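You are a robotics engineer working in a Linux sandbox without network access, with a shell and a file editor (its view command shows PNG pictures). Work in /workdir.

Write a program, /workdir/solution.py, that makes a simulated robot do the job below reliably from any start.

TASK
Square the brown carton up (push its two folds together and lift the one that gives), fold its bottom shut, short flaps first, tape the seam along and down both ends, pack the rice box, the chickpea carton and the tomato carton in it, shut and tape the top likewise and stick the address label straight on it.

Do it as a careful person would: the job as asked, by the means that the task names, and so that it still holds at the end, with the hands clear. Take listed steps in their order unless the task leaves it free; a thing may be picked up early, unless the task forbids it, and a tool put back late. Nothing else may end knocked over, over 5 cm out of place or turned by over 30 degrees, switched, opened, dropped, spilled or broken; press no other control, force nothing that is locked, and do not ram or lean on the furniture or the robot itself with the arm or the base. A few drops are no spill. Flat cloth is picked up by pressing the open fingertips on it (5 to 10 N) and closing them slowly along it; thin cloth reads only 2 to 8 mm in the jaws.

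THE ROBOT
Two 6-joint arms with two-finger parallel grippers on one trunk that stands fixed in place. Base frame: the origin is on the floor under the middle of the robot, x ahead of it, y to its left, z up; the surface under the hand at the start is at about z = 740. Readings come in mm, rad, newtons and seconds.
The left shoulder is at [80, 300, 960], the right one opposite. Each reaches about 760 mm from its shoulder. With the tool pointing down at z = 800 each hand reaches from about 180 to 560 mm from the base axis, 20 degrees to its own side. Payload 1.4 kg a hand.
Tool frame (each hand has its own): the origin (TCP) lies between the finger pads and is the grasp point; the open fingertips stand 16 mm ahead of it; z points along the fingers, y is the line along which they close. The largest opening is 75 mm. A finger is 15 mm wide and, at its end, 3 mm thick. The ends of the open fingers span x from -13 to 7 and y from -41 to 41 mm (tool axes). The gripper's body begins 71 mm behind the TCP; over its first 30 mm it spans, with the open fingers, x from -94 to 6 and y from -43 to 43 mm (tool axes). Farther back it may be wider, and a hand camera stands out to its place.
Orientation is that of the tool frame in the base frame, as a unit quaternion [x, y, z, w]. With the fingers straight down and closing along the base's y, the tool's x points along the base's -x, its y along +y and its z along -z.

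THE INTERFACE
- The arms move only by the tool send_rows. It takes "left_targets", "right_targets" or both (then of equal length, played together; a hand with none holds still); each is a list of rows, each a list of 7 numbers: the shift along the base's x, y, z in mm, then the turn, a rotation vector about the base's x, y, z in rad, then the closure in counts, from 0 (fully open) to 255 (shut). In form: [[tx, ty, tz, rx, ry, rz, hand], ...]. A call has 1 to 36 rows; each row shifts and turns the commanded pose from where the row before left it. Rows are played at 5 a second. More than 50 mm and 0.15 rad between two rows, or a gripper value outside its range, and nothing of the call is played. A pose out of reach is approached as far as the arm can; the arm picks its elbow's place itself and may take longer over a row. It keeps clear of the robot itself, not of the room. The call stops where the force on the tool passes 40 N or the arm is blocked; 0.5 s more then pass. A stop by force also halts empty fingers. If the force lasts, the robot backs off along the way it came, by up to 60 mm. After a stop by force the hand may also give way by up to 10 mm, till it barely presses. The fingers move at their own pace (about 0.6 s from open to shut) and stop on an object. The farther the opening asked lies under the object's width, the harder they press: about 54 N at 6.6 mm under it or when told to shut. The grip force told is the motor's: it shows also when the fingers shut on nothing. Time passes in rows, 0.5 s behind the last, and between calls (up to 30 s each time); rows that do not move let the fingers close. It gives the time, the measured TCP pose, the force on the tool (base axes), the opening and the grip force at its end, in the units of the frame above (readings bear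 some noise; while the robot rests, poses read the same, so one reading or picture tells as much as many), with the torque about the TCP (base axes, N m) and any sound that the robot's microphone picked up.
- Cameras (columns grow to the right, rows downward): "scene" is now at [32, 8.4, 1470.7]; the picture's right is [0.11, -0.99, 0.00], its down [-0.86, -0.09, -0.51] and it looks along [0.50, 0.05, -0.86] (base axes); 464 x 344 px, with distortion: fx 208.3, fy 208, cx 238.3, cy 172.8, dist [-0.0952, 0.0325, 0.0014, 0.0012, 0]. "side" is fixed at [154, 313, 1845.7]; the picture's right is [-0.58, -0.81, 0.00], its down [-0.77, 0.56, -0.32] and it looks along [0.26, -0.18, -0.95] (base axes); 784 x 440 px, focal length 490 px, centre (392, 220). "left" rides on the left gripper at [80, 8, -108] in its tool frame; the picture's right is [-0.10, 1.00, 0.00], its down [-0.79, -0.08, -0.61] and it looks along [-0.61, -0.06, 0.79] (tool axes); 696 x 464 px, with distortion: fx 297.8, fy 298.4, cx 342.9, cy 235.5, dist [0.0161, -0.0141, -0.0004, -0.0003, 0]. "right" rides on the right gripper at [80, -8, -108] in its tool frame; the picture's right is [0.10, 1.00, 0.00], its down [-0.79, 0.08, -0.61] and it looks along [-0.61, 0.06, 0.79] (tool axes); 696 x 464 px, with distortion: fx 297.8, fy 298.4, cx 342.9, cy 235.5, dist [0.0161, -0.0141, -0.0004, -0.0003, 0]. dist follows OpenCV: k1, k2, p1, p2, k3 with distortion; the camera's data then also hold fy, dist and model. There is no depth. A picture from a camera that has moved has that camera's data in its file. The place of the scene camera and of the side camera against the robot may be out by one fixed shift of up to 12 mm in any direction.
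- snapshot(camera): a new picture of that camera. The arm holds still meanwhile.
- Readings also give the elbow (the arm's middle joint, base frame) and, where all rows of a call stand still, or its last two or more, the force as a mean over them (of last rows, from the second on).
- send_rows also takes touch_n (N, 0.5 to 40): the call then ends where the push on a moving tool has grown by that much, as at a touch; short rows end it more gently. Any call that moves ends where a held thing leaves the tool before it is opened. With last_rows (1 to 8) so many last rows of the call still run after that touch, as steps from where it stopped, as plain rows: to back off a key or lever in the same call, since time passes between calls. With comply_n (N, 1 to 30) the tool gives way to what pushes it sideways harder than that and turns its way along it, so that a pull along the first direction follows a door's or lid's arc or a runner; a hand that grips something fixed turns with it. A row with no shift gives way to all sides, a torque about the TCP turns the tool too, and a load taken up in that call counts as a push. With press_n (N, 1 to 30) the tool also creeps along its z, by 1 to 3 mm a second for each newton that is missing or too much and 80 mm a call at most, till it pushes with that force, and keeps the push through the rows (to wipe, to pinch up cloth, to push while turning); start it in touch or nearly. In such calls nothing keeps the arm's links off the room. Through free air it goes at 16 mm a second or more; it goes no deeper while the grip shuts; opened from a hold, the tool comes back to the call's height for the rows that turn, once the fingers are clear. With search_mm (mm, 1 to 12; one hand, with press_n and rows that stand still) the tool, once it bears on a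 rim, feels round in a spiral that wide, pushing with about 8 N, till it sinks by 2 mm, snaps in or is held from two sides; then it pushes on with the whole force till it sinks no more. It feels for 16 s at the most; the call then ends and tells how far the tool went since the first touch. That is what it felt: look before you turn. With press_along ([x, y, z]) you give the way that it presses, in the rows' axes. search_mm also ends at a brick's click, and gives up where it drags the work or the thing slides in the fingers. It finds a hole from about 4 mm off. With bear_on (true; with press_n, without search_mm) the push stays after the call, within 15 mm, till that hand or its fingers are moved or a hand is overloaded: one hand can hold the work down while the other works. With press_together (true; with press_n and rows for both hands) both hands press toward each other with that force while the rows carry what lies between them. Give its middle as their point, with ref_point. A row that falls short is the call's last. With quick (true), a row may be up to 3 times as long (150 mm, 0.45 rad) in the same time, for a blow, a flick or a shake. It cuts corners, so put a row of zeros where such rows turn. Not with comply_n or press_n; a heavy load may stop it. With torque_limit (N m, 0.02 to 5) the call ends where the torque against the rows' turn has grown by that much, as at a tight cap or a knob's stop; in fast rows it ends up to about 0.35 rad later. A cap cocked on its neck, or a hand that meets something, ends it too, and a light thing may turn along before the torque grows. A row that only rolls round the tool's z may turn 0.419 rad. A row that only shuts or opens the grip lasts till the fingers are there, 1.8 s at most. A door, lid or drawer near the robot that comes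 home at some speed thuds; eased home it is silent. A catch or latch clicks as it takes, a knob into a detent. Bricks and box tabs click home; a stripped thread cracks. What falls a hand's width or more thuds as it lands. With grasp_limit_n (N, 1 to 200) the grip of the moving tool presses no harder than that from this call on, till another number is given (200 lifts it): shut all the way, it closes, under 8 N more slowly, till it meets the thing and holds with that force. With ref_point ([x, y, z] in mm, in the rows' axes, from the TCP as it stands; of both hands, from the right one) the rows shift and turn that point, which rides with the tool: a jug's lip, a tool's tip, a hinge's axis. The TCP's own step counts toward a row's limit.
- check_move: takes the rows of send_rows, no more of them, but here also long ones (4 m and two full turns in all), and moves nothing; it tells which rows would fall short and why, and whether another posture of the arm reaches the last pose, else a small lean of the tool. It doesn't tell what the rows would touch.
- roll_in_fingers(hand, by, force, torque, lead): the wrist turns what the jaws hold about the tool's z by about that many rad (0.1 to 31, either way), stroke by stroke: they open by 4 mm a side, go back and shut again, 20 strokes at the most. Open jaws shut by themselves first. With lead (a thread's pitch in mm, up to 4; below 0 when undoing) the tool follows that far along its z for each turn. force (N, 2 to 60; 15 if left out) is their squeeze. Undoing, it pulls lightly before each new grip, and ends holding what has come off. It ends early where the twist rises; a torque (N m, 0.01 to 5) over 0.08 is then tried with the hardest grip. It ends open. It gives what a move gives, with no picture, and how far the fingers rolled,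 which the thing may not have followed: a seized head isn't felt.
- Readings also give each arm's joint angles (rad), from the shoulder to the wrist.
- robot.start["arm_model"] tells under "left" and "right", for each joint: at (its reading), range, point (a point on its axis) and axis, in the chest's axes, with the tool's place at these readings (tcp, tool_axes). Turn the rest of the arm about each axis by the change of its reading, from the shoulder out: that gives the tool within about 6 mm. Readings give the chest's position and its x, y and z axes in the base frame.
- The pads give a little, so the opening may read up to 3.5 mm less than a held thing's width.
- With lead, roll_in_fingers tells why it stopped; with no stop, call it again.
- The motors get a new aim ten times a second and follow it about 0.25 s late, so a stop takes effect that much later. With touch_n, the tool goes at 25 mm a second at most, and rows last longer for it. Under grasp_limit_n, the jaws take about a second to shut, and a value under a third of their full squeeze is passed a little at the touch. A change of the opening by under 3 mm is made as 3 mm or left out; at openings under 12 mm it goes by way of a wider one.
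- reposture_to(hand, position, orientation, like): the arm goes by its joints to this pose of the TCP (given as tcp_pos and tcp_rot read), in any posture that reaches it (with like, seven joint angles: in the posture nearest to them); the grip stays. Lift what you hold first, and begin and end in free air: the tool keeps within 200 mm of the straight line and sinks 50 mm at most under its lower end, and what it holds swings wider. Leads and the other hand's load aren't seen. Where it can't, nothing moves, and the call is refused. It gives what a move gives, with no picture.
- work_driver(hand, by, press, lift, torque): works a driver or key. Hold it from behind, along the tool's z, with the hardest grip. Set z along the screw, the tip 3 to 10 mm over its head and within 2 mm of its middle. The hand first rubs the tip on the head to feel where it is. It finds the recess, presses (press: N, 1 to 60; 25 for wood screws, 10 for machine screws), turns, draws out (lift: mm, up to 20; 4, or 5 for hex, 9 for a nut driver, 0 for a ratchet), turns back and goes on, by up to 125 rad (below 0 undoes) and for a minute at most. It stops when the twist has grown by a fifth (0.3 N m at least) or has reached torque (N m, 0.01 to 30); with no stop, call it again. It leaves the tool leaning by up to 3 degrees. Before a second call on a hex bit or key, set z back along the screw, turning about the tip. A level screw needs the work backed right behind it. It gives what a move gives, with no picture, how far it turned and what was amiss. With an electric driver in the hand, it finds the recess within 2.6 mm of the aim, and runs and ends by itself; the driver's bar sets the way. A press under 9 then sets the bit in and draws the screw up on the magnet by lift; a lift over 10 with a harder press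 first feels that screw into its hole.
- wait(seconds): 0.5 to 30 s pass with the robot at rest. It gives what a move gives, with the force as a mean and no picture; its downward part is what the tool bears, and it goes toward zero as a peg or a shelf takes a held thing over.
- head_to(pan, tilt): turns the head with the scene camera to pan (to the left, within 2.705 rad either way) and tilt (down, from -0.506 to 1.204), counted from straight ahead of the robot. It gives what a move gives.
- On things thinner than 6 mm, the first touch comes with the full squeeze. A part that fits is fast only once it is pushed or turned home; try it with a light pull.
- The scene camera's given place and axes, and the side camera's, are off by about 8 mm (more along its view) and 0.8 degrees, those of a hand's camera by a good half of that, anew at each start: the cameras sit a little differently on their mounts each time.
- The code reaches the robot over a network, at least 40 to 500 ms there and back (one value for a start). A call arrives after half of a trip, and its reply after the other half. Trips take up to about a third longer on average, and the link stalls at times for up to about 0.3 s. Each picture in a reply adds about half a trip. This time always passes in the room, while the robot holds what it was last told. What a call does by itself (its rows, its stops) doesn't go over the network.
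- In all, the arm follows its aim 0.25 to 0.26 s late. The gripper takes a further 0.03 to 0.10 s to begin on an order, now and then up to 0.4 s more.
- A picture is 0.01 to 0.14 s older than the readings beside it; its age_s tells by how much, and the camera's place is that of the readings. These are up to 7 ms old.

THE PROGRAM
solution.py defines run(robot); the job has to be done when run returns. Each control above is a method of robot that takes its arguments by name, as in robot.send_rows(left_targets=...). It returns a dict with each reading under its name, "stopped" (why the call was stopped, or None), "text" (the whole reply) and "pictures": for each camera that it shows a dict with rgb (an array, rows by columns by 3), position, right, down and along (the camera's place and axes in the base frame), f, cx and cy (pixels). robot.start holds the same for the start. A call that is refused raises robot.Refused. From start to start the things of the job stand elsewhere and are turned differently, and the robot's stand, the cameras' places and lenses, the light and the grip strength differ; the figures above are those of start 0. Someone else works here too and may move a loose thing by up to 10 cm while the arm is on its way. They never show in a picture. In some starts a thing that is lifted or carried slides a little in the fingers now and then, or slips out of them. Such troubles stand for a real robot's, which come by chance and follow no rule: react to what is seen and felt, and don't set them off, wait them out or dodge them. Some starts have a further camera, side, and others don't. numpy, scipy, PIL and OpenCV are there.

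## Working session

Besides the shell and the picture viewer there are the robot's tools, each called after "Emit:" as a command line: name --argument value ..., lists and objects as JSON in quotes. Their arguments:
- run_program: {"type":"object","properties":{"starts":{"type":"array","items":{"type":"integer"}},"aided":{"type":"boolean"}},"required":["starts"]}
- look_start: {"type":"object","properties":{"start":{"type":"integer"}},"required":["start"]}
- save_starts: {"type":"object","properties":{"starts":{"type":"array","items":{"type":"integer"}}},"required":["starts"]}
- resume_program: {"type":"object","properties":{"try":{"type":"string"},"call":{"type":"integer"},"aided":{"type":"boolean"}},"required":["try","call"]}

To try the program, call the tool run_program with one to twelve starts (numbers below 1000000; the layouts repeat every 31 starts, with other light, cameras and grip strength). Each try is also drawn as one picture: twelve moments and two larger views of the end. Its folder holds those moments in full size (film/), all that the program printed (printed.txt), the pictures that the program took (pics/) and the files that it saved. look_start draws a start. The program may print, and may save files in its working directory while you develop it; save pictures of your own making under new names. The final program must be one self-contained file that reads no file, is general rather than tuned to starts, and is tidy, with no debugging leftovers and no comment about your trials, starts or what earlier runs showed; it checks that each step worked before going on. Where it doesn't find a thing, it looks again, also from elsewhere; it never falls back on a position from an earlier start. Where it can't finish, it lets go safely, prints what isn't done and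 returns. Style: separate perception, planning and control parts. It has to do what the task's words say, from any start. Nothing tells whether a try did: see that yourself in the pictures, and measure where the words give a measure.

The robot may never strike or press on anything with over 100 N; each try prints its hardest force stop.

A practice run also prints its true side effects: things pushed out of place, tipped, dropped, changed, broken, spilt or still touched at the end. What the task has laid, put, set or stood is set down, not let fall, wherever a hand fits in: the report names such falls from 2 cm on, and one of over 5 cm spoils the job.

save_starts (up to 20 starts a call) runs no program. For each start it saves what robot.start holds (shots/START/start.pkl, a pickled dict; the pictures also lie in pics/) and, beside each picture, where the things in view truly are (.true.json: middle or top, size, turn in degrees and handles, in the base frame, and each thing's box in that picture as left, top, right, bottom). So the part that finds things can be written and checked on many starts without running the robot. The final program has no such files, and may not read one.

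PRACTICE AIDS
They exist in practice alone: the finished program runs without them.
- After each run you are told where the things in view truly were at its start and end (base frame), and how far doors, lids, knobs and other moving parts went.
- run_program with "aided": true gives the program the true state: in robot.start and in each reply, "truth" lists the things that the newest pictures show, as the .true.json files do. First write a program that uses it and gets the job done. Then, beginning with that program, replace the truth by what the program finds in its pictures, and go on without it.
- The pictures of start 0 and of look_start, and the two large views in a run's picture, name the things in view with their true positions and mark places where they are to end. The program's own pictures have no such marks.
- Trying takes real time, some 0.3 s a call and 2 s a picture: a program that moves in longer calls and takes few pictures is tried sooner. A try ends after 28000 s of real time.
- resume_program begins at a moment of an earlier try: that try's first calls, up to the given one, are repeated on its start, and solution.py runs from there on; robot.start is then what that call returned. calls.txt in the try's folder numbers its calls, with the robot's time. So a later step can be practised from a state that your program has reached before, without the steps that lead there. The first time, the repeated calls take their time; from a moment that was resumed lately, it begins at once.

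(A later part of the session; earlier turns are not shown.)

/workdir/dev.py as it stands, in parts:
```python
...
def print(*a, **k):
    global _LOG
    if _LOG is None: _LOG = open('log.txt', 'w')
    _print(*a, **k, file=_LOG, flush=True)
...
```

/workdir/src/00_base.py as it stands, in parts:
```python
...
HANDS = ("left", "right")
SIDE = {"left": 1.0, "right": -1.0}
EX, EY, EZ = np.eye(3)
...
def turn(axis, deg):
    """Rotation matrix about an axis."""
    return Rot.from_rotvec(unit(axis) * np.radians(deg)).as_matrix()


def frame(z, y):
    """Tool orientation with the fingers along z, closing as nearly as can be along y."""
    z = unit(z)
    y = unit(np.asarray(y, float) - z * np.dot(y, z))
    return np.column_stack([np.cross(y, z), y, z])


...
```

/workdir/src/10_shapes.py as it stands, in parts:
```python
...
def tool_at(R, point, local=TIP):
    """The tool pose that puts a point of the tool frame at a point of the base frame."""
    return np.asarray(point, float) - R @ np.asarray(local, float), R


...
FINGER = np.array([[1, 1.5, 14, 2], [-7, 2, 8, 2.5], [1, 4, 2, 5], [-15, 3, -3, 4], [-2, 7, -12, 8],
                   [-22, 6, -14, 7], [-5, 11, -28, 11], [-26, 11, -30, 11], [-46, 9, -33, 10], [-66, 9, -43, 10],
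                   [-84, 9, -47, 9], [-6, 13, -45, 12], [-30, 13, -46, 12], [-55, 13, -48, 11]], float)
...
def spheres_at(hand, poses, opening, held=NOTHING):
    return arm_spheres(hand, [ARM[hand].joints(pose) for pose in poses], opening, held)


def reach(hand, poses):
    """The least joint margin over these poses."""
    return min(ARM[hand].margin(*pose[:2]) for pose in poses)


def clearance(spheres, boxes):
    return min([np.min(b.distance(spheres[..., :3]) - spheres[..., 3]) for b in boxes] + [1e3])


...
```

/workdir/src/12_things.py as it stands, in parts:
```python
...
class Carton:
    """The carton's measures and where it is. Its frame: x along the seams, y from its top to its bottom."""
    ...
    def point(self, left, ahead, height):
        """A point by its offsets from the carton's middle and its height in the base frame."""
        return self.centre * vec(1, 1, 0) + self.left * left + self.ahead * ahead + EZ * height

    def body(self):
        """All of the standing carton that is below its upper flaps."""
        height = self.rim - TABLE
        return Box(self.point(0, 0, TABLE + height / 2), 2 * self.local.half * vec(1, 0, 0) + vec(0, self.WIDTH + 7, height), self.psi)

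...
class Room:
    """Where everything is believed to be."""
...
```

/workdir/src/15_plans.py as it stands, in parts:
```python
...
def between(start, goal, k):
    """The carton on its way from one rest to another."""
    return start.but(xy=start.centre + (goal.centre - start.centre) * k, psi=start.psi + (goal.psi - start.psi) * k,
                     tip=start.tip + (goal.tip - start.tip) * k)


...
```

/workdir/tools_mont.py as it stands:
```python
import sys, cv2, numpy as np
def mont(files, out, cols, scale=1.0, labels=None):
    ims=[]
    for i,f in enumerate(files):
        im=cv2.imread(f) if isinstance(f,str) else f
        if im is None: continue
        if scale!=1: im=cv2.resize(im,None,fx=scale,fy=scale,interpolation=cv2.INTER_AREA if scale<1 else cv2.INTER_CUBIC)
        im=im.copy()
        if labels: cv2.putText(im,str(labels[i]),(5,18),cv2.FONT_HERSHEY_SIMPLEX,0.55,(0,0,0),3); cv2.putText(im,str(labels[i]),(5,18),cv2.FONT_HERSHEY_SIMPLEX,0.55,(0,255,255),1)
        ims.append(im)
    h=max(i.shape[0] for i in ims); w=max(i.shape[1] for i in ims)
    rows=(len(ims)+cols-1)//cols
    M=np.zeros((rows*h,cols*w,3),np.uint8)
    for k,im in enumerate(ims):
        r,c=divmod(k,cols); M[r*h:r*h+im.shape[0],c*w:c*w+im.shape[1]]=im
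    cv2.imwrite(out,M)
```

```bash
cd /workdir && cat src/30_job.py dev.py e_gun.py e.py mk.sh lg.sh dry.py
```

```text
# ---------------------------------------------------------------- the job

class Job:
    def __init__(self, robot):
        self.room = Room()
        self.hands = Hands(robot, self.room)
        self.eyes = Eyes(self.hands, self.room)
        self.holding = {}

    # ---- things in one hand

    def pick(self, hand, name, grasp, width=75):
        H, room = self.hands, self.room
        H.set_opening(hand, width)
        H.move(hand, raised(compose(room.poses[name], grasp), 75))
        self.eyes.find(name)
        tool = compose(room.poses[name], grasp)
        H.go(hand, raised(tool, 50), tool, speed=120)
        if H.grip(hand, 0, rest=4, grasp_limit_n=200 if name == GUN else 20) < 15:
            raise Failure("the %s is not in the fingers" % name)
        local = compose(inverse(tool), room.poses.pop(name))
        self.holding[hand] = name, grasp
        H.held[hand] = room.spheres(name, local)
        H.weight[hand] = [(EZ * GUN_WEIGHT, local[0] + local[1] @ GUN_MASS_CENTRE)] if name == GUN else [(EZ * 2.5, local[0])]
        H.go(hand, raised(tool, 70), speed=120)

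    def put(self, hand, place, width=75):
        H = self.hands
        name, grasp = self.holding[hand]
        tool = compose(place, grasp)
        H.move(hand, raised(tool, 65))
        H.go(hand, raised(tool, 12), speed=120)
        H.go(hand, raised(tool, -12), touch_n=4)
        H.weight[hand], H.held[hand] = [], NOTHING
        H.set_opening(hand, width)
        H.go(hand, H.pose(hand), rest=3)
        self.room.poses[name] = place
        del self.holding[hand]
        H.go(hand, raised(tool, 75), speed=150)
        H.settle(hand)

    def make_room(self, place):
        room = self.room
        squaring = Squaring(room, place)
        was, room.carton = room.carton, place.but(flat=False)
        tipping = Tipping(room, place.but(flat=False, tip=90))
        room.carton = was
        lane = [between(was, place, k).box for k in (0, 0.5, 1)]
        for hand, names in (("left", ("chickpea carton", "rice box")), ("right", ("tomato carton", GUN))):
            keep = np.vstack([spheres_at(hand, squaring.sweep(hand) + tipping.sweep(hand), 30).reshape(-1, 4)] + [b.spheres() for b in lane])
            for name in names:
                if name == GUN:
                    spot = parking(room, name, keep, hand, gun_grasps(), TAPING_GRASP)
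                elif clearance(keep, [room.parts(name)[0].moved(room.poses[name])]) < 15:
                    spot = parking(room, name, keep, hand, item_grasps(name))
                else:
                    continue
                print('park', name, spot[0][0], heading(spot[0][1][:, 0]))  # DEV
                self.pick(hand, name, spot[1])
                self.put(hand, spot[0])

    # ---- the carton

    def touch_down(self, hand, pose):
        """Brings a fingertip down on what lies at that pose; gives how much higher its readings are there."""
        H = self.hands
        H.go(hand, raised(pose, 20), speed=120, rest=1)
        H.settle(hand)
        H.go(hand, raised(pose, -22), touch_n=4)
        return H.pose(hand)[0][2] - pose[0][2]

    def drag(self, goal):
        H = self.hands
        plan = Dragging(self.room, goal)
        for h in HANDS:
            H.set_opening(h, 0)
            H.move(h, raised(plan.paths[h][0], 50))
        level = {h: self.touch_down(h, plan.paths[h][0]) for h in HANDS}
        print('   level', level)  # DEV
        H.play({h: [raised(pose, level[h]) + ([(-EZ * 6, TIP)],) for pose in plan.paths[h]] for h in HANDS}, speed=60, rest=1)
        H.play({h: [raised(plan.paths[h][-1], 60)] for h in HANDS}, speed=120)
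        H.settle(*HANDS)
        self.room.carton = goal

    def square(self, spacer=5.0):
        H, plan = self.hands, Squaring(self.room, self.room.carton)
        left = plan.left
        for h in HANDS:
            H.set_opening(h, 0 if h == "left" else spacer)
            H.move(h, raised(plan.outside(h), 60))
        self.touch_down("left", plan.outside("left"))
        level = self.touch_down("right", plan.outside("right"))
        H.go("right", raised(plan.outside("right"), level + 2.5))
        H.shift("right", left * (2 * plan.OUTSIDE + 30), touch_n=4)
        drift = {h: H.tip(h) - plan.fold(h, 0) for h in HANDS}
        print('   drift', drift, level, 'span', np.linalg.norm(H.tip('left') - H.tip('right')))  # DEV

        def step(angle, force, down=1.5):
            line = unit(plan.fold("left", angle) - plan.fold("right", angle))
            pushes = {"left": -line * vec(1, 1, 0) * force - EZ * down, "right": line * force}
            return {h: (plan.at(h, angle)[0] + drift[h] - EZ * (min(angle, 6) if h == "right" else 0),
                        plan.at(h, angle)[1], [(pushes[h], TIP)]) for h in HANDS}

        def run(*steps, **options):
            H.play({h: [s[h] for s in steps] for h in HANDS}, **options)
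            span = np.linalg.norm(H.tip("left") - H.tip("right"))
            print('   span %.1f' % span, H.tip('left') - compose(H.goal['left'], (TIP, np.eye(3)))[0], H.tip('right') - compose(H.goal['right'], (TIP, np.eye(3)))[0])  # DEV
            return span

        for angle, force in ((3, 6), (8, 10), (13, 14), (18, 19)):
            run(step(angle, force), speed=40, rest=1)
        lw = carton_state(H).get('brown carton left wall', {}).get('now', 0)  # DEV
        if lw < 6 and 'dry' not in os.getcwd(): raise Failure('flat')  # DEV
        run(step(20, 6), step(30, 5), step(45, 5), speed=70)
        run(*[step(a, 4) for a in (60, 75, 90)], speed=70)
        if carton_state(H).get('brown carton left wall', {}).get('now', 90) < 60 and 'dry' not in os.getcwd(): raise Failure('fell')  # DEV

        def arc(angle, force, back=0.0):
            p, R = plan.at("right", angle)
            return p + drift["right"] + plan.spoke(angle) * back, R, [(-(plan.spoke(angle) + EZ) / 2 * force, TIP)]

        H.go("right", arc(90, 7), speed=30)
        carton_state(H)  # DEV
        H.go("left", raised(H.pose("left"), 8), (H.pose("left")[0] + left * 40 + EZ * 60, H.pose("left")[1]), speed=120)
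        self.room.carton = self.room.carton.but(xy=self.room.carton.centre + drift["left"], flat=False)
        H.move("left", REST["left"])
        carton_state(H)  # DEV
        H.go("right", arc(100, 7), arc(110, 6), arc(120, 5), arc(plan.BEYOND, 4), speed=60, rest=2)
        carton_state(H)  # DEV
        H.go("right", arc(120, 4), arc(110, 4), arc(100, 3), arc(97, 0, 15), speed=60)
        H.shift("right", EZ * 30 - left * 60, speed=100)
        H.settle("right")
        carton_state(H)  # DEV

    def tip_up(self, goal, force=10.0):
        H = self.hands
        plan = Tipping(self.room, goal)
        start = plan.start.pose
        for h in HANDS:
            H.set_opening(h, plan.OPENING)
            H.move(h, plan.at(h, start, plan.OUTSIDE + 12))
        H.play({h: [plan.at(h, start, 8)] for h in HANDS}, speed=60)
        flaps(H)  # DEV
        H.carry([start] * 8 + [raised(start, 7)] + plan.way + [raised(goal.pose, k) for k in (8, 2, -3, -6)], force)
        flaps(H)  # DEV
        H.play({h: [plan.at(h, goal.pose, 4), plan.at(h, goal.pose, plan.OUTSIDE + 12)] for h in HANDS}, speed=40)
        H.settle(*HANDS)
        self.room.carton = goal
        flaps(H)  # DEV

    def both(self, paths, **options):
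        """Takes the closed fingertips to the start of their paths and along them."""
        H = self.hands
        for h in HANDS:
            H.set_opening(h, 0)
            H.move(h, paths[h][0])
        H.play(paths, **options)

    def fold_short(self, end):
        H, c = self.hands, self.room.carton
        paths = {h: short_flap_path(h, c, np.linspace(-22, end, 12)) for h in HANDS}
        self.both(paths, speed=80, rest=2)
        flaps(H)  # DEV
        H.play({h: paths[h][-2:3:-2] + [raised(paths[h][2], 50)] for h in HANDS}, speed=120)
        flaps(H)  # DEV

    def fold_long(self):
        H = self.hands
        paths = long_flap_paths(self.room)
        self.both({h: paths[h][:-1] for h in HANDS}, speed=70, rest=2)
        flaps(H)  # DEV
        H.play({h: paths[h][-1:] for h in HANDS}, speed=120)
        flaps(H)  # DEV

    def shift(self, goal, force=6.0):
        H, plan = self.hands, Shifting(self.room, goal)
        self.both({h: [plan.at(h, 0, 0, plan.OUTSIDE + 12), plan.at(h, 0, 0, 8)] for h in HANDS}, speed=60)
        way = [raised(between(plan.start, goal, k).pose, 14) for k in np.linspace(0, 1, 10)]
        H.carry([plan.start.pose] * 8 + [raised(plan.start.pose, 7)] + way + [raised(goal.pose, k) for k in (8, 2, -3, -6)], force)
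        flaps(H)  # DEV
        H.play({h: [plan.at(h, 1, -4, 8), plan.at(h, 1, 0, plan.OUTSIDE + 12)] for h in HANDS}, speed=40)
        H.settle(*HANDS)
        self.room.carton = goal
        flaps(H)  # DEV

    def hold_seam(self, along):
        H, c = self.hands, self.room.carton

        def at(height, tilt, force=0.0):
            return tool_at(along_seam("left", c, tilt, 0), c.point(along, 0, c.rim + height)) + ([(-EZ * force, TIP)],)

        H.set_opening("left", 75)
        H.move("left", at(80, 56)[:2], "carton")
        H.go("left", at(48, 47), at(25, 42, 4), at(2, 40, 10), at(0, 40, 13), speed=50, rest=1)
        flaps(H)  # DEV


# ---- development hooks
import pickle, os, sys
np.set_printoptions(precision=1, suppress=True, linewidth=200)
DEV = dict(n=0, truth={}, log=[])
_LOG = None
_print = print
def print(*a, **k):
    global _LOG
    if _LOG is None: _LOG = open('log.txt', 'w')
    _print(*a, **k, file=_LOG, flush=True)
def _trace(s, part):
    DEV['n'] += 1
    o = s.read
    extra = [l for l in o['text'].split('\n') if not l.startswith(('stops so far', 'clock', 'left_', 'right_', 'chest', 'head pan')) and 'joints allow' not in l]
    out = '%3d t%5.1f' % (DEV['n'], o['clock'])
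    for h in part:
        p, R = s.pose(h)
        out += ' | %s %s e%s r%s F%s o%.1f' % (h[0], np.round(s.aim[h][0]).astype(int), p - s.aim[h][0], np.round(np.degrees(rotvec(R @ s.aim[h][1].T))).astype(int), np.round(s.force(h)).astype(int), s.opening(h))
    print(out.replace('  ', ' ').replace('[ ', '['), _short(' ; '.join(extra))[:300])
    DEV['log'].append((DEV['n'], {k: v for k, v in o.items() if k not in ('pictures', 'text')}, dict(s.aim), dict(s.closure)))
    pickle.dump(DEV['log'], open('reads.pkl', 'wb'))
def _seen(s, camera, reply):
    DEV['n'] += 1
    for t in reply.get('truth', []) or []:
        DEV['truth'][t['name']] = t
    DEV['last_truth'] = {t['name']: t for t in reply.get('truth', []) or []}
    pic = reply['pictures'][camera]
    cv2.imwrite('p%03d_%s.jpg' % (DEV['n'], camera), pic['rgb'][:, :, ::-1] if camera in ('scene', 'side') else pic['rgb'][::-1, ::-1, ::-1], [1, 92])
    pickle.dump(dict(pic=pic, truth=DEV['last_truth'], read={k: v for k, v in s.read.items() if k not in ('pictures', 'text', 'arm_model')}), open('p%03d_%s.pkl' % (DEV['n'], camera), 'wb'))
    print('%3d picture %s' % (DEV['n'], camera))
Hands.trace = _trace
Hands.seen = _seen
def camR(along, right=(0, 1, 0)):
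    return frame(along, right) @ frame([-0.61, 0, 0.79], [0, 1, 0]).T
def look(H, h, target, along, dist, right=(0, 1, 0)):
    R = camR(along, right); c = np.array(target) - unit(along) * dist
    p = c - R @ vec(80, 0, -108)
    if H.model[h].margin(p, R) < 0: print('UNREACH look', p, H.model[h].solve(p, R)[0]); return
    H.go(h, p, R); return H.picture(h)
def carton_state(H, cam='side'):
    H.picture(cam)
    T = DEV['last_truth']
    s = ' '.join('%s=%d' % (''.join(w[0] for w in n.split()[2:]), t['now']) for n, t in sorted(T.items()) if 'now' in t)
    for n in ('brown carton inside',) + tuple(DEV.get('watch', ())):
        if n in T: s += ' | %s %s y%d t%s' % (n[-6:], np.array(T[n].get('centre', T[n].get('top'))).astype(int), T[n]['yaw'], T[n].get('tilt', ''))
    s += ' | ' + ' '.join(str(T[n]) for n in T if 'tape' in n and 'gun' not in n)
    print('    ', s)
    return T
def _short(t):
    import re
    t = re.sub(r'stopped in row (\d+) \((\w)\w+ hand\): the force on the tool changed by as much.*?tool got', r'TOUCH\1\2', t)
    t = t.replace(' (the readings are from after the stop); the commanded pose is now the measured one', '').replace('the force on the tool passed its limit at', 'FORCE')
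    return t.replace(' hand out of reach, approached as far as the arm can', ' OUT').replace(' (1 is at the shoulder)', '')


def flaps(H):
    T=carton_state(H)
    print('       ',' '.join('%s%s%s'%(n[13:14],np.array(T[n]['centre']).astype(int),T[n].get('tilt','')) for n in ('brown carton','brown carton back wall','brown carton left wall','brown carton right wall') if n in T))
    return T
class Eyes:
    def __init__(s,H,room): s.H,s.room=H,room
    def T(s):
        s.H.picture('side'); return DEV['truth']
    def survey(s):
        for t in s.H.robot.start['truth']: DEV['truth'][t['name']]=t
        for h in HANDS: s.H.move(h,REST[h])
        if 'dry' not in os.getcwd():
            s.H.picture('side')
            for pan in (0.55,-0.55,0):
                s.H.robot.head_to(pan=pan,tilt=1.0); DEV['n']+=1; s.H.picture('scene')
        T=DEV['truth']; room=s.room
        for n in list(ITEMS)+[GUN,FEEDER]: s.find(n,False)
        room.carton=Carton(T['brown carton']['centre'],T['brown carton']['yaw']+180,flat=True)
        room.edge=min(room.parts(n)[0].moved(room.poses[n]).corners()[:,0].min() for n in ITEMS)-20
    def find(s,n,look=True):
        T=s.T() if look and 'dry' not in os.getcwd() else DEV['truth']
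        if look and 'dry' in os.getcwd(): return
        t=T[{GUN:'red tape gun',FEEDER:'address label'}.get(n,n)]; R=turn(EZ,t['yaw'])
        if n in ITEMS and n in s.room.poses and R[:,0]@s.room.poses[n][1][:,0]<0: R=turn(EZ,t['yaw']+180)
        s.room.poses[n]=(np.array(t['centre']),R)
def _find_carton(s):
    if 'dry' in os.getcwd(): return
    T=carton_state(s.H); c=s.room.carton; A=DEV['truth']
    if c.flat:
        t=T.get('brown carton')
        if t: c=c.but(xy=t['centre'],psi=t['yaw']+180)
    else:
        P=[[np.array(T[n]['centre']) for n in pair] for pair in (('brown carton left wall','brown carton right wall'),('brown carton','brown carton back wall')) if all(n in T for n in pair)]
        if P: c=c.but(xy=(P[0][0]+P[0][1])/2)
        if 'brown carton' in T: c=c.but(psi=90+wrap(T['brown carton']['yaw']+90,180))
    print('   carton',c.centre,c.psi,'was',s.room.carton.centre,s.room.carton.psi); s.room.carton=c
Eyes.find_carton=_find_carton
def mark(J,label=''):
    H=J.hands
    st=dict(hands={k:v for k,v in vars(H).items() if k not in('robot','room','read')},poses=J.room.poses,edge=J.room.edge,carton=dict(xy=J.room.carton.centre,psi=J.room.carton.psi,tip=J.room.carton.tip,flat=J.room.carton.flat,shut=J.room.carton.shut),job={k:v for k,v in vars(J).items() if k not in('room','hands','eyes')},truth=DEV['truth'])
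    pickle.dump(st,open('state%03d.pkl'%DEV['n'],'wb')); print('=== MARK',DEV['n'],label)
def resume(robot,run,call):
    import glob
    J=Job(robot); d=glob.glob('/workdir/runs/%s*'%run)[0]; st=pickle.load(open(d+'/state%03d.pkl'%call,'rb'))
    vars(J.hands).update(st['hands']); J.room.poses=st['poses']; J.room.edge=st['edge']; J.room.carton=Carton(**st['carton']); vars(J).update(st['job']); DEV['truth']=st['truth']
    DEV['log']=[x for x in pickle.load(open(d+'/reads.pkl','rb')) if x[0]<=call]; DEV['n']=call
    return J
def resume2(robot,run,call,mrun,mcall):
    import glob
    J=resume(robot,mrun,mcall); d=glob.glob('/workdir/runs/%s*'%run)[0]
    DEV['log']=[x for x in pickle.load(open(d+'/reads.pkl','rb')) if x[0]<=call]; DEV['n']=call
    J.hands.aim=dict(DEV['log'][-1][2]); J.hands.goal={h:J.hands.pose(h) for h in HANDS}; J.hands.closure=dict(DEV['log'][-1][3])
    return J
def look_pose(target,cam,right=None):
    along=unit(np.array(target,float)-cam); R=camR(along,np.cross(EZ,along) if right is None else right)
    return np.array(cam,float)-R@vec(80,0,-108),R
def run(robot):
    import traceback
    try: exp(robot)
    except Exception: print(traceback.format_exc()[-900:])
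def gunpose(J,along,height,nose,push=None,ahead=0):
    p,R=compose(gun_at(J.room.carton,along,height,nose),TAPING_GRASP)
    local=compose(inverse(TAPING_GRASP),(ROLLER,np.eye(3)))[0]
    return p+J.room.carton.ahead*ahead,R,([] if push is None else [(push,local)])
def roller(J):
    c=J.room.carton; g=compose(J.hands.pose('right'),inverse(TAPING_GRASP)); r=g[0]+g[1]@ROLLER-c.point(0,0,c.rim)
    T=flaps(J.hands); t=T.get('red tape gun'); tr=''
    if t and 'handles' in t:
        d=unit(np.array(t['handles'][0])-t['centre']); d0=unit(g[1]@vec(-93.2,-17.6,0)); Rt=Rot.from_rotvec(np.cross(d0,d)).as_matrix()@g[1]
        q=np.array(t['centre'])+Rt@ROLLER-c.point(0,0,c.rim); tr=vec(q@c.left,q@c.ahead,q[2]), 'w up %.1f'%np.degrees(Rt[2,2])
    print('     ROLLER read',vec(r@c.left,r@c.ahead,r[2]),'true',tr, [n for n in T if 'carton' not in n and 'box' not in n])
def heard(H): return ' '.join(l for l in H.read['text'].split('\n') if l.startswith('heard'))
def exp(robot):
    J=resume(robot,'041_start20',162); H=J.hands; room=J.room; DEV['watch']=()
    J.eyes.find_carton(); c=room.carton
    H.go('right',gunpose(J,-142,-46,0,None,6),speed=20,rest=1)
    for k,f in enumerate((3,4,5,6,8,10)):
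        H.go('right',gunpose(J,-141,-46+k*5,0,c.left*f,6),gunpose(J,-141,-41+k*5,0,c.left*f,6),speed=15,rest=1); roller(J)
        if 'rip' in heard(H): break
    mark(J,'wall')
    H.go('right',gunpose(J,-141,15,0,c.left*f,6),speed=25); roller(J)
    H.go('right',gunpose(J,-141,17,0,None,6),gunpose(J,-141,60,0,None,6),speed=25); roller(J); H.picture('left')
#!/bin/bash
cd /workdir; cat src/*.py dev.py e_gun.py e.py > solution.py; python3 -m py_compile solution.py
#!/bin/bash
d=$(ls -d /workdir/runs/${1:-}* | tail -1); grep -v "picture" $d/log.txt | cut -c1-${2:-230}
# kinematic dry run of solution.py
import sys,os,pickle,json,glob,numpy as np
src=open('/workdir/solution.py').read()
os.makedirs('/tmp/dry',exist_ok=True); os.chdir('/tmp/dry')
G={'__name__':'sol'}; exec(compile(src,'solution.py','exec'),G)
Rot=G['Rot']; Box=G['Box']; turn=G['turn']; EZ=G['EZ']; vec=G['vec']
def truth(i):
    T={}
    for f in glob.glob(f'/workdir/shots/{i}/pics/*.true.json'):
        for t in json.load(open(f))['things']: T[t['name']]=t
    return T
class Fake:
    class Refused(Exception): pass
    def __init__(s,i,state=None):
        s.start=pickle.load(open(f'/workdir/shots/{i}/start.pkl','rb')); s.T=truth(i); s.start['truth']=list(s.T.values())
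        if state: s.start.update(state)
        for o in os.environ.get('OBS','').split():
            n,v=o.split(':'); v=[float(x) for x in v.split(',')]
            for k,t in s.T.items():
                if n in k: t['centre'][:2]=v[:2]; t['yaw']=v[2]
        s.o={k:v for k,v in s.start.items() if k not in('pictures',)}; s.n=0
        s.M={h:G['ArmModel'](h) for h in G['HANDS']}; T=s.T
        s.obs={n[:4]:Box(T[n]['centre'],T[n]['size'],T[n]['yaw']) for n in('rice box','chickpea carton','tomato carton')}
        l=T['address label']; Rl=turn(EZ,l['yaw']); s.obs['feeder']=Box(np.array(l['centre'])+Rl[:,1]*26-EZ*38,[120,118,75],l['yaw'])
        if 'red tape gun' in T:
            g=T['red tape gun']; Rg=turn(EZ,g['yaw']); gc=np.array(g['centre'])
            s.obs['roll']=Box(gc+Rg@vec(36,7.5,0),[100,100,58],Rg); s.obs['handle']=Box(gc+Rg@vec(-89,-17,0),[128,24,36],Rg)
        s.obs['table']=Box([800,0,640],[1100,2000,200],0); s.obs['beam']=Box([0,0,835],[260,900,80],0)
    def pose(s,h): return np.array(s.o[h+'_tcp_pos']),Rot.from_quat(s.o[h+'_tcp_rot']).as_matrix()
    def send_rows(s,left_targets=None,right_targets=None,**k):
        s.n+=1; rows={h:r for h,r in(('left',left_targets),('right',right_targets)) if r}; worst={}; s.o['stopped']=None; s.o['text']=''
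        for i in range(len(next(iter(rows.values())))):
            sp={}
            for h in G['HANDS']:
                p,R=s.pose(h)
                if h in rows:
                    r=rows[h][i]; assert np.linalg.norm(r[:3])<=50 and np.linalg.norm(r[3:6])<=0.15 or k.get('quick')
                    r=np.array(r); ref=s.pose('right')[0]+k['ref_point'] if 'ref_point' in k and i==0 and h=='left' else locals().get('ref')
                    if 'ref_point' in k: p=ref+Rot.from_rotvec(r[3:6]).as_matrix()@(p-ref); ref=ref+(r[:3] if h=='right' else 0)
                    p=p+r[:3]; R=Rot.from_rotvec(r[3:6]).as_matrix()@R
                    s.o[h+'_opening']=max(75*(1-r[6]/255),24 if 'grasp_limit_n' in k else 0)
                sp[h]=G['spheres_at'](h,[(p,R)],s.o[h+'_opening'])[0]
                if h in rows:
                    low=np.min(sp[h][:,2]-sp[h][:,3])-740
                    if 'touch_n' in k and low<0 and r[2]<0: p=p-EZ*low; s.o['stopped']='touch'; sp[h]=G['spheres_at'](h,[(p,R)],s.o[h+'_opening'])[0]
                    s.o[h+'_tcp_pos']=list(p); s.o[h+'_tcp_rot']=list(Rot.from_matrix(R).as_quat())
                    q,m=s.M[h].solve(p,R)
                    if m<0.03 and m<worst.get(h+' REACH',(9,))[0]: worst[h+' REACH']=(round(m,2),i,np.round(q,2).tolist(),np.round(p).tolist())
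                    for n,b in list(s.obs.items())[3:4]+list(s.obs.items())[-2:]:
                        c=G['clearance'](sp[h],[b])
                        if c<(-1 if n=='table' else 5) and c<worst.get(h+' '+n,(99,))[0]: worst[h+' '+n]=(round(c),i)
            g=G['gap_between'](sp['left'],sp['right'])
            if g<15 and g<worst.get('hands',(99,))[0]: worst['hands']=(round(g),i)
            if s.o['stopped']: break
        s.o['clock']+=0.2*i+0.7
        if worst: print(s.n,str(worst).replace('np.float64',''))
        return dict(s.o)
    def snapshot(s,camera):
        s.n+=1; return dict(truth=list(s.T.values()),pictures={camera:s.start['pictures'][camera]},text='',stopped=None)
    def __getattr__(s,n):
        def f(**k): s.n+=1; return dict(s.o)
        return f
state=None
if len(sys.argv)>3:
    state=[x for x in pickle.load(open(glob.glob('/workdir/runs/%s*'%sys.argv[2])[0]+'/reads.pkl','rb')) if x[0]<=int(sys.argv[3])][-1][1]
r=Fake(int(sys.argv[1]),state); G['run'](r); print('calls',r.n,'t',r.o['clock']); os.system("grep -v -e '^ *[0-9]* t' -e picture -e 'bbf' -e '^ *$' -e '^        ' log.txt")
```

```bash
cd /workdir && cat t14.py; cat show.py; ls runs; for r in 039 040 041 042; do echo "--- $r"; ls runs/${r}_start20 | head -20; done
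```

```text
import glob,sys
exec(''.join(open(f).read() for f in sorted(glob.glob('src/[01]*.py'))))
np.set_printoptions(precision=1,suppress=True)
room=Room(); FIX=Room.FIXED
def test(x,y,psi,tip,shut,gl):
    G=grasp_from_above((-45,-17,-5),True,gl); held=room.spheres(GUN,inverse(G))
    def gp(c,a,h,n): return compose(gun_at(c,a,h,n),G)
    c=Carton((x,y),psi,tip=tip,shut=shut)
    first=[gp(c,-165,-50,0),gp(c,-136,-50,0),gp(c,-136,20,0),gp(c,-60,20,0),gp(c,40,20,25)]
    last=[gp(c,110,20,45),gp(c,136,0,58),gp(c,136,-45,62),gp(c,145,-45,35)]
    m=reach('right',first+last)
    if m<0.1: return None
    sr=spheres_at('right',last,24,held); fx=clearance(spheres_at('right',first+last,24,held),FIX)
    bestv=(-999,)
    for al,ah,sw,lean,roll in itertools.product((0,50,100),(70,),(-100,-80,-60,-40,-20,0),(15,30,45,60),(-135,-90,-45,0,45,90)):
        p=c.point(al,ah,c.rim); R=turn(EZ,sw)@leaning('left',p,lean)@turn(EZ,roll); P=[tool_at(R,p),tool_at(R,p+EZ*20)]
        ml=reach('left',P)
        if ml<0.15: continue
        s=spheres_at('left',P,0)
        if clearance(s[0,2*len(FINGER):],[c.body()])<15 or clearance(s[0],[c.body()])<-2: continue
        g=min(gap_between(s[0],sr).min(),gap_between(s[1],sr[0]))
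        if g>bestv[0]: bestv=(round(g),al,sw,lean,roll,round(ml,2))
    return round(m,2),round(fx),bestv
for x,y,psi,gl in eval(sys.argv[1]):
    print(x,y,psi,gl,str(test(x,y,psi,90,1,gl)).replace('np.float64',''),'|',str(test(x,y,psi,-90,2,gl)).replace('np.float64',''))
import sys,glob,os,re
from tools_mont import *
# usage: show.py run cols scale pattern...
run=sys.argv[1]
d=sorted(glob.glob('/workdir/runs/*'),key=lambda s:s)[-1] if run=='last' else glob.glob('/workdir/runs/%s*'%run)[0]
cols=int(sys.argv[2]); sc=float(sys.argv[3]); fs=[]
for p in sys.argv[4:]:
    if p.isdigit(): fs+=sorted(glob.glob(d+'/p%03d_*.jpg'%int(p)))
    elif re.fullmatch(r'\d+-\d+',p):
        a,b=map(int,p.split('-')); fs+=[f for f in sorted(glob.glob(d+'/p*_*.jpg')) if a<=int(os.path.basename(f)[1:4])<=b]
    else: fs+=sorted(glob.glob(d+'/'+p))
mont(fs,'/workdir/v/a.png',cols,sc,[os.path.basename(f)[:-4] for f in fs]); print(d,len(fs))
003_start0
004_start0
005_start0
006_start25
007_start4
008_start11
009_start11
010_start11
011_start11
012_start11
013_start11
014_start11
015_start11
016_start11
017_start11
018_start11
019_start11
020_start11
021_start11
022_start11
023_start11
024_start4
025_start4
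026_start0
026_start20
026_start4
026_start7
027_start20
028_start20
029_start20
030_start20
031_start0
031_start20
031_start7
032_start20
033_start20
034_start20
035_start20
036_start20
037_start20
038_start20
039_start20
040_start20
041_start20
042_start20
--- 039
calls.txt
film
film.png
log.txt
p118_side.jpg
p118_side.pkl
p119_left.jpg
p119_left.pkl
p121_side.jpg
p121_side.pkl
p123_side.jpg
p123_side.pkl
p124_left.jpg
p124_left.pkl
p126_side.jpg
p126_side.pkl
p128_side.jpg
p128_side.pkl
p129_left.jpg
p129_left.pkl
--- 040
calls.txt
film
film.png
log.txt
p132_side.jpg
p132_side.pkl
p134_side.jpg
p134_side.pkl
p135_left.jpg
p135_left.pkl
p138_side.jpg
p138_side.pkl
p139_left.jpg
p139_left.pkl
p141_side.jpg
p141_side.pkl
p142_left.jpg
p142_left.pkl
p144_side.jpg
p144_side.pkl
--- 041
calls.txt
film
film.png
log.txt
p153_side.jpg
p153_side.pkl
p156_left.jpg
p156_left.pkl
p157_scene.jpg
p157_scene.pkl
p159_left.jpg
p159_left.pkl
p162_side.jpg
p162_side.pkl
p163_side.jpg
p163_side.pkl
p165_side.jpg
p165_side.pkl
p167_side.jpg
p167_side.pkl
--- 042
calls.txt
film
film.png
log.txt
p163_side.jpg
p163_side.pkl
p166_side.jpg
p166_side.pkl
p168_side.jpg
p168_side.pkl
p170_side.jpg
p170_side.pkl
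p172_side.jpg
p172_side.pkl
p174_side.jpg
p174_side.pkl
p175_left.jpg
p175_left.pkl
pics
printed.txt
```

View /workdir/start0/pics/000_scene.png

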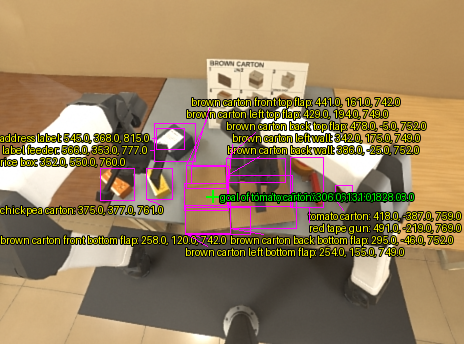

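View /workdir/runs/042_start20/film.png

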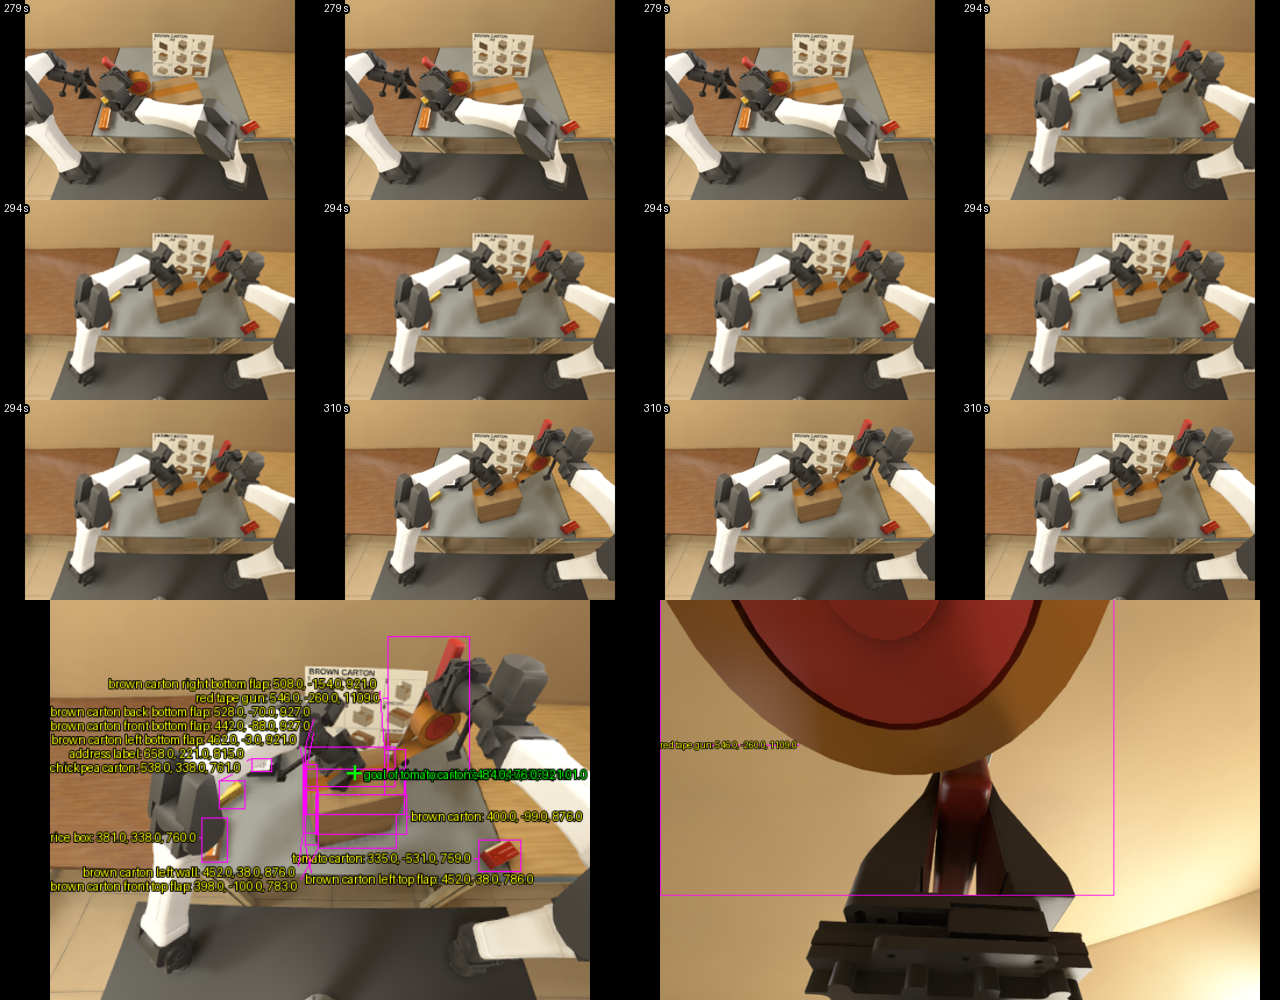

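```bash
cd /workdir && ./lg.sh 039 260; ./lg.sh 040 260; ./lg.sh 042 260; cat runs/042_start20/printed.txt | tail -30
```

```text
116 t223.4 | l [458  -5 1019] e[0.2 0.7 -1.4] r[1 0 0] F[2 -1 0] o74.9 
117 t226.6 | l [442 11 919] e[15.5 -20.9 27.1] r[-6 -5 -2] F[-1 2 19] o74.2 
     bbf=90 bw=92 fbf=89 ftf=0 lbf=92 ltf=1 lw=87 rbf=93 rw=87 | inside [473 -62 921] y-75 t | 
        [389 -85 876]90 b[558 -46 876] l[442  52 876] r[ 506 -183  876]
=== MARK 119 held
120 t230.1 | r [516 -198 1190] e[-1.8  1.3 -23.6] r[-1 5 1] F[1 0 -4] o21.8 
     bbf=90 bw=92 fbf=89 ftf=0 lbf=92 ltf=1 lw=87 rbf=93 rw=87 | inside [473 -62 921] y-75 t | 
        [390 -85 876]90 b[559 -46 876] l[442  52 876] r[ 507 -183  876]
     ROLLER read [-104.1   -0.1   50.7] true (array([-97.9,  -8.1,  37.6]), 'w up 4.1') ['address label', 'red tape gun']
122 t234.5 | r [512 -200 1109] e[3.7 2.2 27.1] r[3 -5 0] F[-2 -1 7] o21.8 heard: rip
     bbf=90 bw=92 fbf=90 ftf=-1 lbf=92 ltf=1 lw=87 rbf=93 rw=87 | inside [475 -62 921] y-75 t | 
        [391 -85 876]90 b[561 -45 876] l[444  53 876] r[ 508 -182  876]
     ROLLER read [-104.9    6.6   20. ] true (array([-100.4,    0.1,   11.4]), 'w up 2.1') ['address label', 'red tape gun']
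=== MARK 124 down
125 t237.3 | r [503 -167 1108] e[4.6 -1. 29. ] r[4 -6 -1] F[0 -1 5] o21.8 heard: rip, rip
     bbf=90 bw=92 fbf=90 ftf=-1 lbf=92 ltf=1 lw=87 rbf=93 rw=87 | inside [475 -62 921] y-75 t | 
        [392 -85 876]90 b[561 -45 876] l[444  53 876] r[ 508 -182  876]
     ROLLER read [-74.8   8.4  20.8] true (array([-74.7,   2.6,  11.1]), 'w up 1.6') ['address label', 'red tape gun']
127 t240.1 | r [493 -129 1107] e[5.1 -0.8 29.8] r[4 -6 -1] F[0 -2 5] o21.8 heard: rip
     bbf=90 bw=92 fbf=90 ftf=-1 lbf=92 ltf=1 lw=87 rbf=93 rw=87 | inside [475 -62 921] y-75 t | 
        [392 -85 876]90 b[561 -45 876] l[444  53 876] r[ 508 -182  876]
     ROLLER read [-35.4   9.   21.1] true (array([-35.4,   3. ,  11.1]), 'w up 1.6') ['address label', 'red tape gun']
=== MARK 130 rolled
131 t244.3 | r [497 -125 1200] e[-0.5 -0.8 -24.3] r[-2 5 0] F[0 0 -5] o21.8 heard: rip
     bbf=90 bw=92 fbf=90 ftf=-1 lbf=92 ltf=1 lw=87 rbf=93 rw=87 | inside [475 -62 921] y-75 t | 
        [392 -85 876]90 b[561 -45 876] l[444  53 876] r[ 509 -182  876]
     ROLLER read [-30.7   0.9  59.4] true (array([-29.6,  -6.9,  45.4]), 'w up 4.3') ['address label', 'red tape gun']
131 t245.0 | l [435 350 961] e[1. -1.4 1.6] r[0 0 0] F[-1 -1 -1] o74.9 
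     bbf=90 bw=92 fbf=90 ftf=-1 lbf=92 ltf=1 lw=87 rbf=93 | inside [475 -62 921] y-75 t | 
        [392 -85 876]90 b[561 -45 876] l[444  53 876]
     ROLLER read [-34.9   9.   21.3] true (array([-36.8,   2.8,  10.6]), 'w up 1.7') ['address label', 'red tape gun', 'label feeder']
133 t249.5 | r [465  9 1139] e[0.9 -0.3 0.8] r[1 0 0] F[-1 -2 0] o21.8 heard: rip, rip, rip, rip
     bbf=90 bw=92 fbf=90 ftf=-1 lbf=92 ltf=1 lw=87 rbf=93 | inside [474 -62 921] y-75 t | 
        [390 -85 876]90 b[559 -45 876] l[443  52 876]
     ROLLER read [113.3   8.1  24.9] true (array([107.3,   5.2,  11.4]), 'w up 2.5') ['address label', 'red tape gun', 'label feeder']
=== MARK 135 end
136 t257.6 | r [420 188 1098] e[0.1  0.2 -14.4] r[0 2 0] F[-1 -2 -4] o21.8 
137 t262.0 | r [407 234 1003] e[2.2 -1.1 -10. ] r[2 1 -1] F[0 -2 -4] o21.8 
     bbf=90 btf=1 bw=92 fbf=90 ftf=0 lbf=92 ltf=1 lw=87 | inside [473 -63 921] y-75 t | 
        [389 -86 876]90 b[558 -46 876] l[441  52 876]
     ROLLER read [153.1   8.7 -49.8] true (array([141.2,  22.6, -63.3]), 'w up -0.7') ['address label', 'red tape gun', 'label feeder']
=== MARK 139 down
140 t264.8 | r [413 215 1003] e[0.1  1.7 -14.6] r[1 1 0] F[0 2 -5] o21.8 
     bbf=90 btf=1 bw=92 fbf=90 ftf=0 lbf=92 ltf=1 lw=87 | inside [475 -73 921] y-75 t | 
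        [391 -96 876]90 b[560 -56 876] l[444  42 876]
     ROLLER read [133.9   8.5 -50.9] true (array([126.3,  20.5, -67.1]), 'w up -0.3') ['address label', 'red tape gun', 'label feeder']
143 t270.7 | r [425 170 1053] e[-0.7  0.3 -14. ] r[0 2 0] F[1 3 -5] o21.8 
     bbf=90 btf=1 bw=92 fbf=90 lbf=92 ltf=1 lw=87 rbf=93 | inside [475 -76 921] y-75 t | 
        [391 -99 876]90 b[561 -59 876] l[444  39 876]
     ROLLER read [133.1   6.2 -46.9] true (array([125.1,  14.9, -64.9]), 'w up -0.2') ['address label', 'red tape gun', 'label feeder']
146 t276.2 | r [439 117 1082] e[-1.3  1.4 -13.7] r[-1 2 0] F[1 1 -4] o21.8 
     bbf=90 btf=1 bw=92 fbf=90 lbf=92 ltf=1 lw=87 rbf=92 | inside [477 -84 921] y-75 t | 
        [ 394 -107  876]90 b[563 -67 876] l[446  31 876]
     ROLLER read [139.9   7.3 -45.1] true (array([131.8,  14.2, -63.8]), 'w up -0.0') ['address label', 'red tape gun', 'label feeder']
149 t279.2 | r [426 168 1106] e[-0.2 -0.4 -13.8] r[-1 2 0] F[-1 -1 -5] o21.8 heard: snap
     bbf=90 btf=1 bw=92 fbf=90 lbf=92 ltf=1 lw=87 rbf=92 | inside [477 -84 921] y-75 t | 
        [ 394 -107  876]90 b[563 -67 876] l[446  31 876]
     ROLLER read [191.5   8.  -21. ] true (array([181.4,  14.9, -39.8]), 'w up 0.3') ['address label', 'red tape gun', 'label feeder']
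     bbf=90 btf=5 bw=92 fbf=90 ftf=-3 lbf=92 ltf=1 lw=87 rbf=92 | inside [484 -76 921] y-74 t | 
   carton [484.5 -78.5 875.5] 106.0 was [477.5 -80.5 875.5] 106.0
164 t297.2 | r [546 -244 1094] e[-2.3 -0.8 -23.8] r[0 5 0] F[0 -1 -3] o21.8 
165 t299.4 | r [542 -233 1095] e[1.4 -11. -22.1] r[-3 4 -3] F[0 -3 -4] o21.8 
     bbf=90 btf=5 bw=92 fbf=90 ftf=-3 lbf=92 ltf=1 lw=87 rbf=92 | inside [484 -76 921] y-74 t | 
        [400 -99 876]90 b[569 -58 876] l[452  39 876]
     ROLLER read [-140.5    5.9  -42.5] true (array([-134.8,    4.2,  -59.4]), 'w up 1.9') ['address label', 'red tape gun']
167 t301.2 | r [541 -229 1099] e[2.3 -14.6 -22.5] r[-5 3 -4] F[0 -3 -5] o21.8 
     bbf=90 btf=5 bw=92 fbf=90 ftf=-3 lbf=92 ltf=1 lw=87 rbf=92 | inside [484 -76 921] y-74 t | 
        [400 -99 876]90 b[569 -58 876] l[452  39 876]
     ROLLER read [-140.     6.   -38.8] true (array([-134.8,    4.6,  -55.4]), 'w up 1.9') ['address label', 'red tape gun']
169 t302.9 | r [540 -225 1103] e[4.1 -17.3 -21.6] r[-6 2 -4] F[1 -4 -6] o21.8 heard: rip
     bbf=90 btf=5 bw=92 fbf=90 ftf=-3 lbf=92 ltf=1 lw=87 rbf=92 | inside [484 -76 921] y-74 t | 
        [400 -99 876]90 b[569 -58 876] l[452  39 876]
     ROLLER read [-138.7    6.   -33.9] true (array([-134.2,    2.9,  -51.1]), 'w up 2.5') ['address label', 'red tape gun']
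=== MARK 170 wall
171 t305.7 | r [539 -225 1150] e[3.9 -17.4 -21.8] r[-6 2 -4] F[1 -6 -4] o21.8 heard: rip
     bbf=90 btf=5 bw=92 fbf=90 ftf=-3 lbf=92 ltf=1 lw=87 rbf=92 | inside [484 -76 921] y-74 t | 
        [400 -99 876]90 b[569 -58 876] l[452  39 876]
     ROLLER read [-138.7    5.8   12.3] true (array([-134.6,    4.2,   -5.3]), 'w up 1.9') ['address label', 'red tape gun']
173 t309.3 | r [545 -243 1200] e[-1.1  1.1 -25.3] r[0 5 0] F[0 0 -4] o21.8 
     bbf=90 bw=92 fbf=90 ftf=-3 lbf=92 ltf=1 lw=87 rbf=92 rw=87 | inside [484 -76 921] y-74 t | 
        [400 -99 876]90 b[569 -58 876] l[452  38 876] r[ 518 -196  876]
     ROLLER read [-140.     6.4   59. ] true (array([-133.1,    4.5,   41.1]), 'w up 2.1') ['address label', 'red tape gun']
```

```bash
cd /workdir && cat > t15.py <<'EOF'
import glob,sys
exec(''.join(open(f).read() for f in sorted(glob.glob('src/[01]*.py'))))
np.set_printoptions(precision=1,suppress=True)
def test(a,b,h):
    out=[]
    for hand in HANDS:
        res=[]
        for s,lean,fl in itertools.product((30,40,50,58),range(-30,91,15),(1,-1)):
            P=[];cl=99
            for k in (0,0.5,1):
                c=between(a,b,k); n=-c.left*SIDE[hand]; d=turn(c.left,-lean)@-EZ
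                R=frame(n*np.cos(np.radians(s))+d*np.sin(np.radians(s)),fl*c.left)
                for o in (0,35):
                    P.append(tool_at(R,c.point(SIDE[hand]*(123.5+o),0,c.centre[2]+h)))
            m=reach(hand,P)
            if m<0: continue
            S=spheres_at(hand,P,0)
            cl=clearance(S[4,2*len(FINGER):],[b.body()]); fx=clearance(S,Room.FIXED)
            res.append((round(min(m/0.3,cl/15,fx/25),2),s,lean,fl,round(m,2),round(cl),round(fx)))
        res.sort(reverse=True); print('  ',hand,str(res[:3]).replace('np.float64',''))
for x,y,psi in ((510,-20,140),(490,-20,135)):
  for tip,shut,h in ((90,0,10),(-90,1,15)):
    for x0 in (450,490):
        print(x,y,psi,tip,x0); test(Carton((x0,0),90,tip=tip,shut=shut),Carton((x,y),psi,tip=tip,shut=shut),h)
EOF
python3 t15.py
```

```text
510 -20 140 90 450
   left [((2.21), 50, 15, 1, (0.66), 34, 122), ((2.03), 58, 15, 1, (0.75), 30, 143), ((1.94), 50, 30, 1, (0.62), 29, 109)]
   right [((0.3), 58, 75, 1, (0.11), 4, 71)]
510 -20 140 90 490
   left [((2.21), 50, 15, 1, (0.66), 34, 122), ((2.03), 58, 15, 1, (0.75), 30, 143), ((1.94), 50, 30, 1, (0.62), 29, 109)]
   right [((0.3), 58, 75, 1, (0.11), 4, 74)]
510 -20 140 -90 450
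   left [((2.38), 58, 0, 1, (0.71), 36, 68), ((2.24), 58, 15, 1, (0.67), 35, 68), ((1.95), 50, 0, 1, (0.58), 38, 68)]
   right []
510 -20 140 -90 490
   left [((2.24), 58, 15, 1, (0.67), 35, 68), ((1.94), 58, 30, 1, (0.64), 29, 68), ((1.88), 50, 0, 1, (0.56), 38, 68)]
   right [((-0.11), 58, 75, 1, (0.09), 4, -3)]
490 -20 135 90 450
   left [((2.07), 50, 15, 1, (0.62), 34, 117), ((2.03), 58, 15, 1, (0.77), 30, 135), ((1.85), 50, 30, 1, (0.55), 29, 97)]
   right [((0.43), 50, 75, 1, (0.13), 16, 71), ((0.35), 58, 60, 1, (0.18), 5, 106), ((0.3), 58, 75, 1, (0.27), 4, 71)]
490 -20 135 90 490
   left [((2.07), 50, 15, 1, (0.62), 34, 117), ((2.03), 58, 15, 1, (0.77), 30, 135), ((1.85), 50, 30, 1, (0.55), 29, 97)]
   right [((0.43), 50, 75, 1, (0.13), 16, 71), ((0.35), 58, 60, 1, (0.18), 5, 108), ((0.3), 58, 75, 1, (0.27), 4, 74)]
490 -20 135 -90 450
   left [((2.33), 58, 0, 1, (0.7), 36, 68), ((2.06), 58, 15, 1, (0.62), 35, 68), ((1.89), 50, 0, 1, (0.57), 38, 68)]
   right [((0.48), 58, 60, 1, (0.29), 7, 32)]
490 -20 135 -90 490
   left [((2.06), 58, 15, 1, (0.62), 35, 68), ((1.88), 50, 0, 1, (0.56), 38, 68), ((1.86), 58, 30, 1, (0.56), 29, 68)]
   right [((0.48), 58, 60, 1, (0.29), 7, 32), ((-0.11), 58, 75, 1, (0.09), 4, -3), ((-0.22), 50, 75, 1, (0.12), 16, -6)]
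```

```bash
cd /workdir && sed -i 's/c.point(SIDE\[hand\]\*(123.5+o),0,/c.point(SIDE[hand]*(123.5+o),AH,/; s/^def test/AH=float(sys.argv[1])\ndef test/; s/for x0 in (450,490)/for x0 in (470,)/' t15.py && python3 t15.py -55 | cut -c1-170
```

```text
510 -20 140 90 470
   left [((2.16), 50, 15, 1, (0.65), 34, 105), ((2.03), 58, 15, 1, (0.61), 30, 119), ((1.91), 50, 0, 1, (0.57), 34, 119)]
   right [((0.63), 58, 75, 1, (0.19), 31, 41)]
510 -20 140 -90 470
   left [((2.03), 58, 15, 1, (0.61), 35, 68), ((1.92), 58, 0, 1, (0.58), 36, 68), ((1.76), 50, 0, 1, (0.53), 38, 68)]
   right [((0.04), 58, 60, 1, (0.01), 28, 32)]
490 -20 135 90 470
   left [((2.03), 58, 15, 1, (0.7), 30, 107), ((2.0), 50, 0, 1, (0.6), 34, 112), ((1.93), 50, 15, 1, (0.58), 34, 94)]
   right [((1.26), 58, 60, 1, (0.38), 27, 78), ((0.63), 58, 75, 1, (0.19), 31, 41), ((0.55), 50, 75, 1, (0.17), 35, 52)]
490 -20 135 -90 470
   left [((2.05), 58, 0, 1, (0.62), 36, 68), ((1.94), 58, 15, 1, (0.58), 35, 66), ((1.59), 50, 0, 1, (0.48), 38, 68)]
   right [((1.03), 58, 60, 1, (0.31), 28, 32), ((0.65), 58, 45, 1, (0.2), 25, 68), ((0.33), 50, 60, 1, (0.1), 32, 27)]
```

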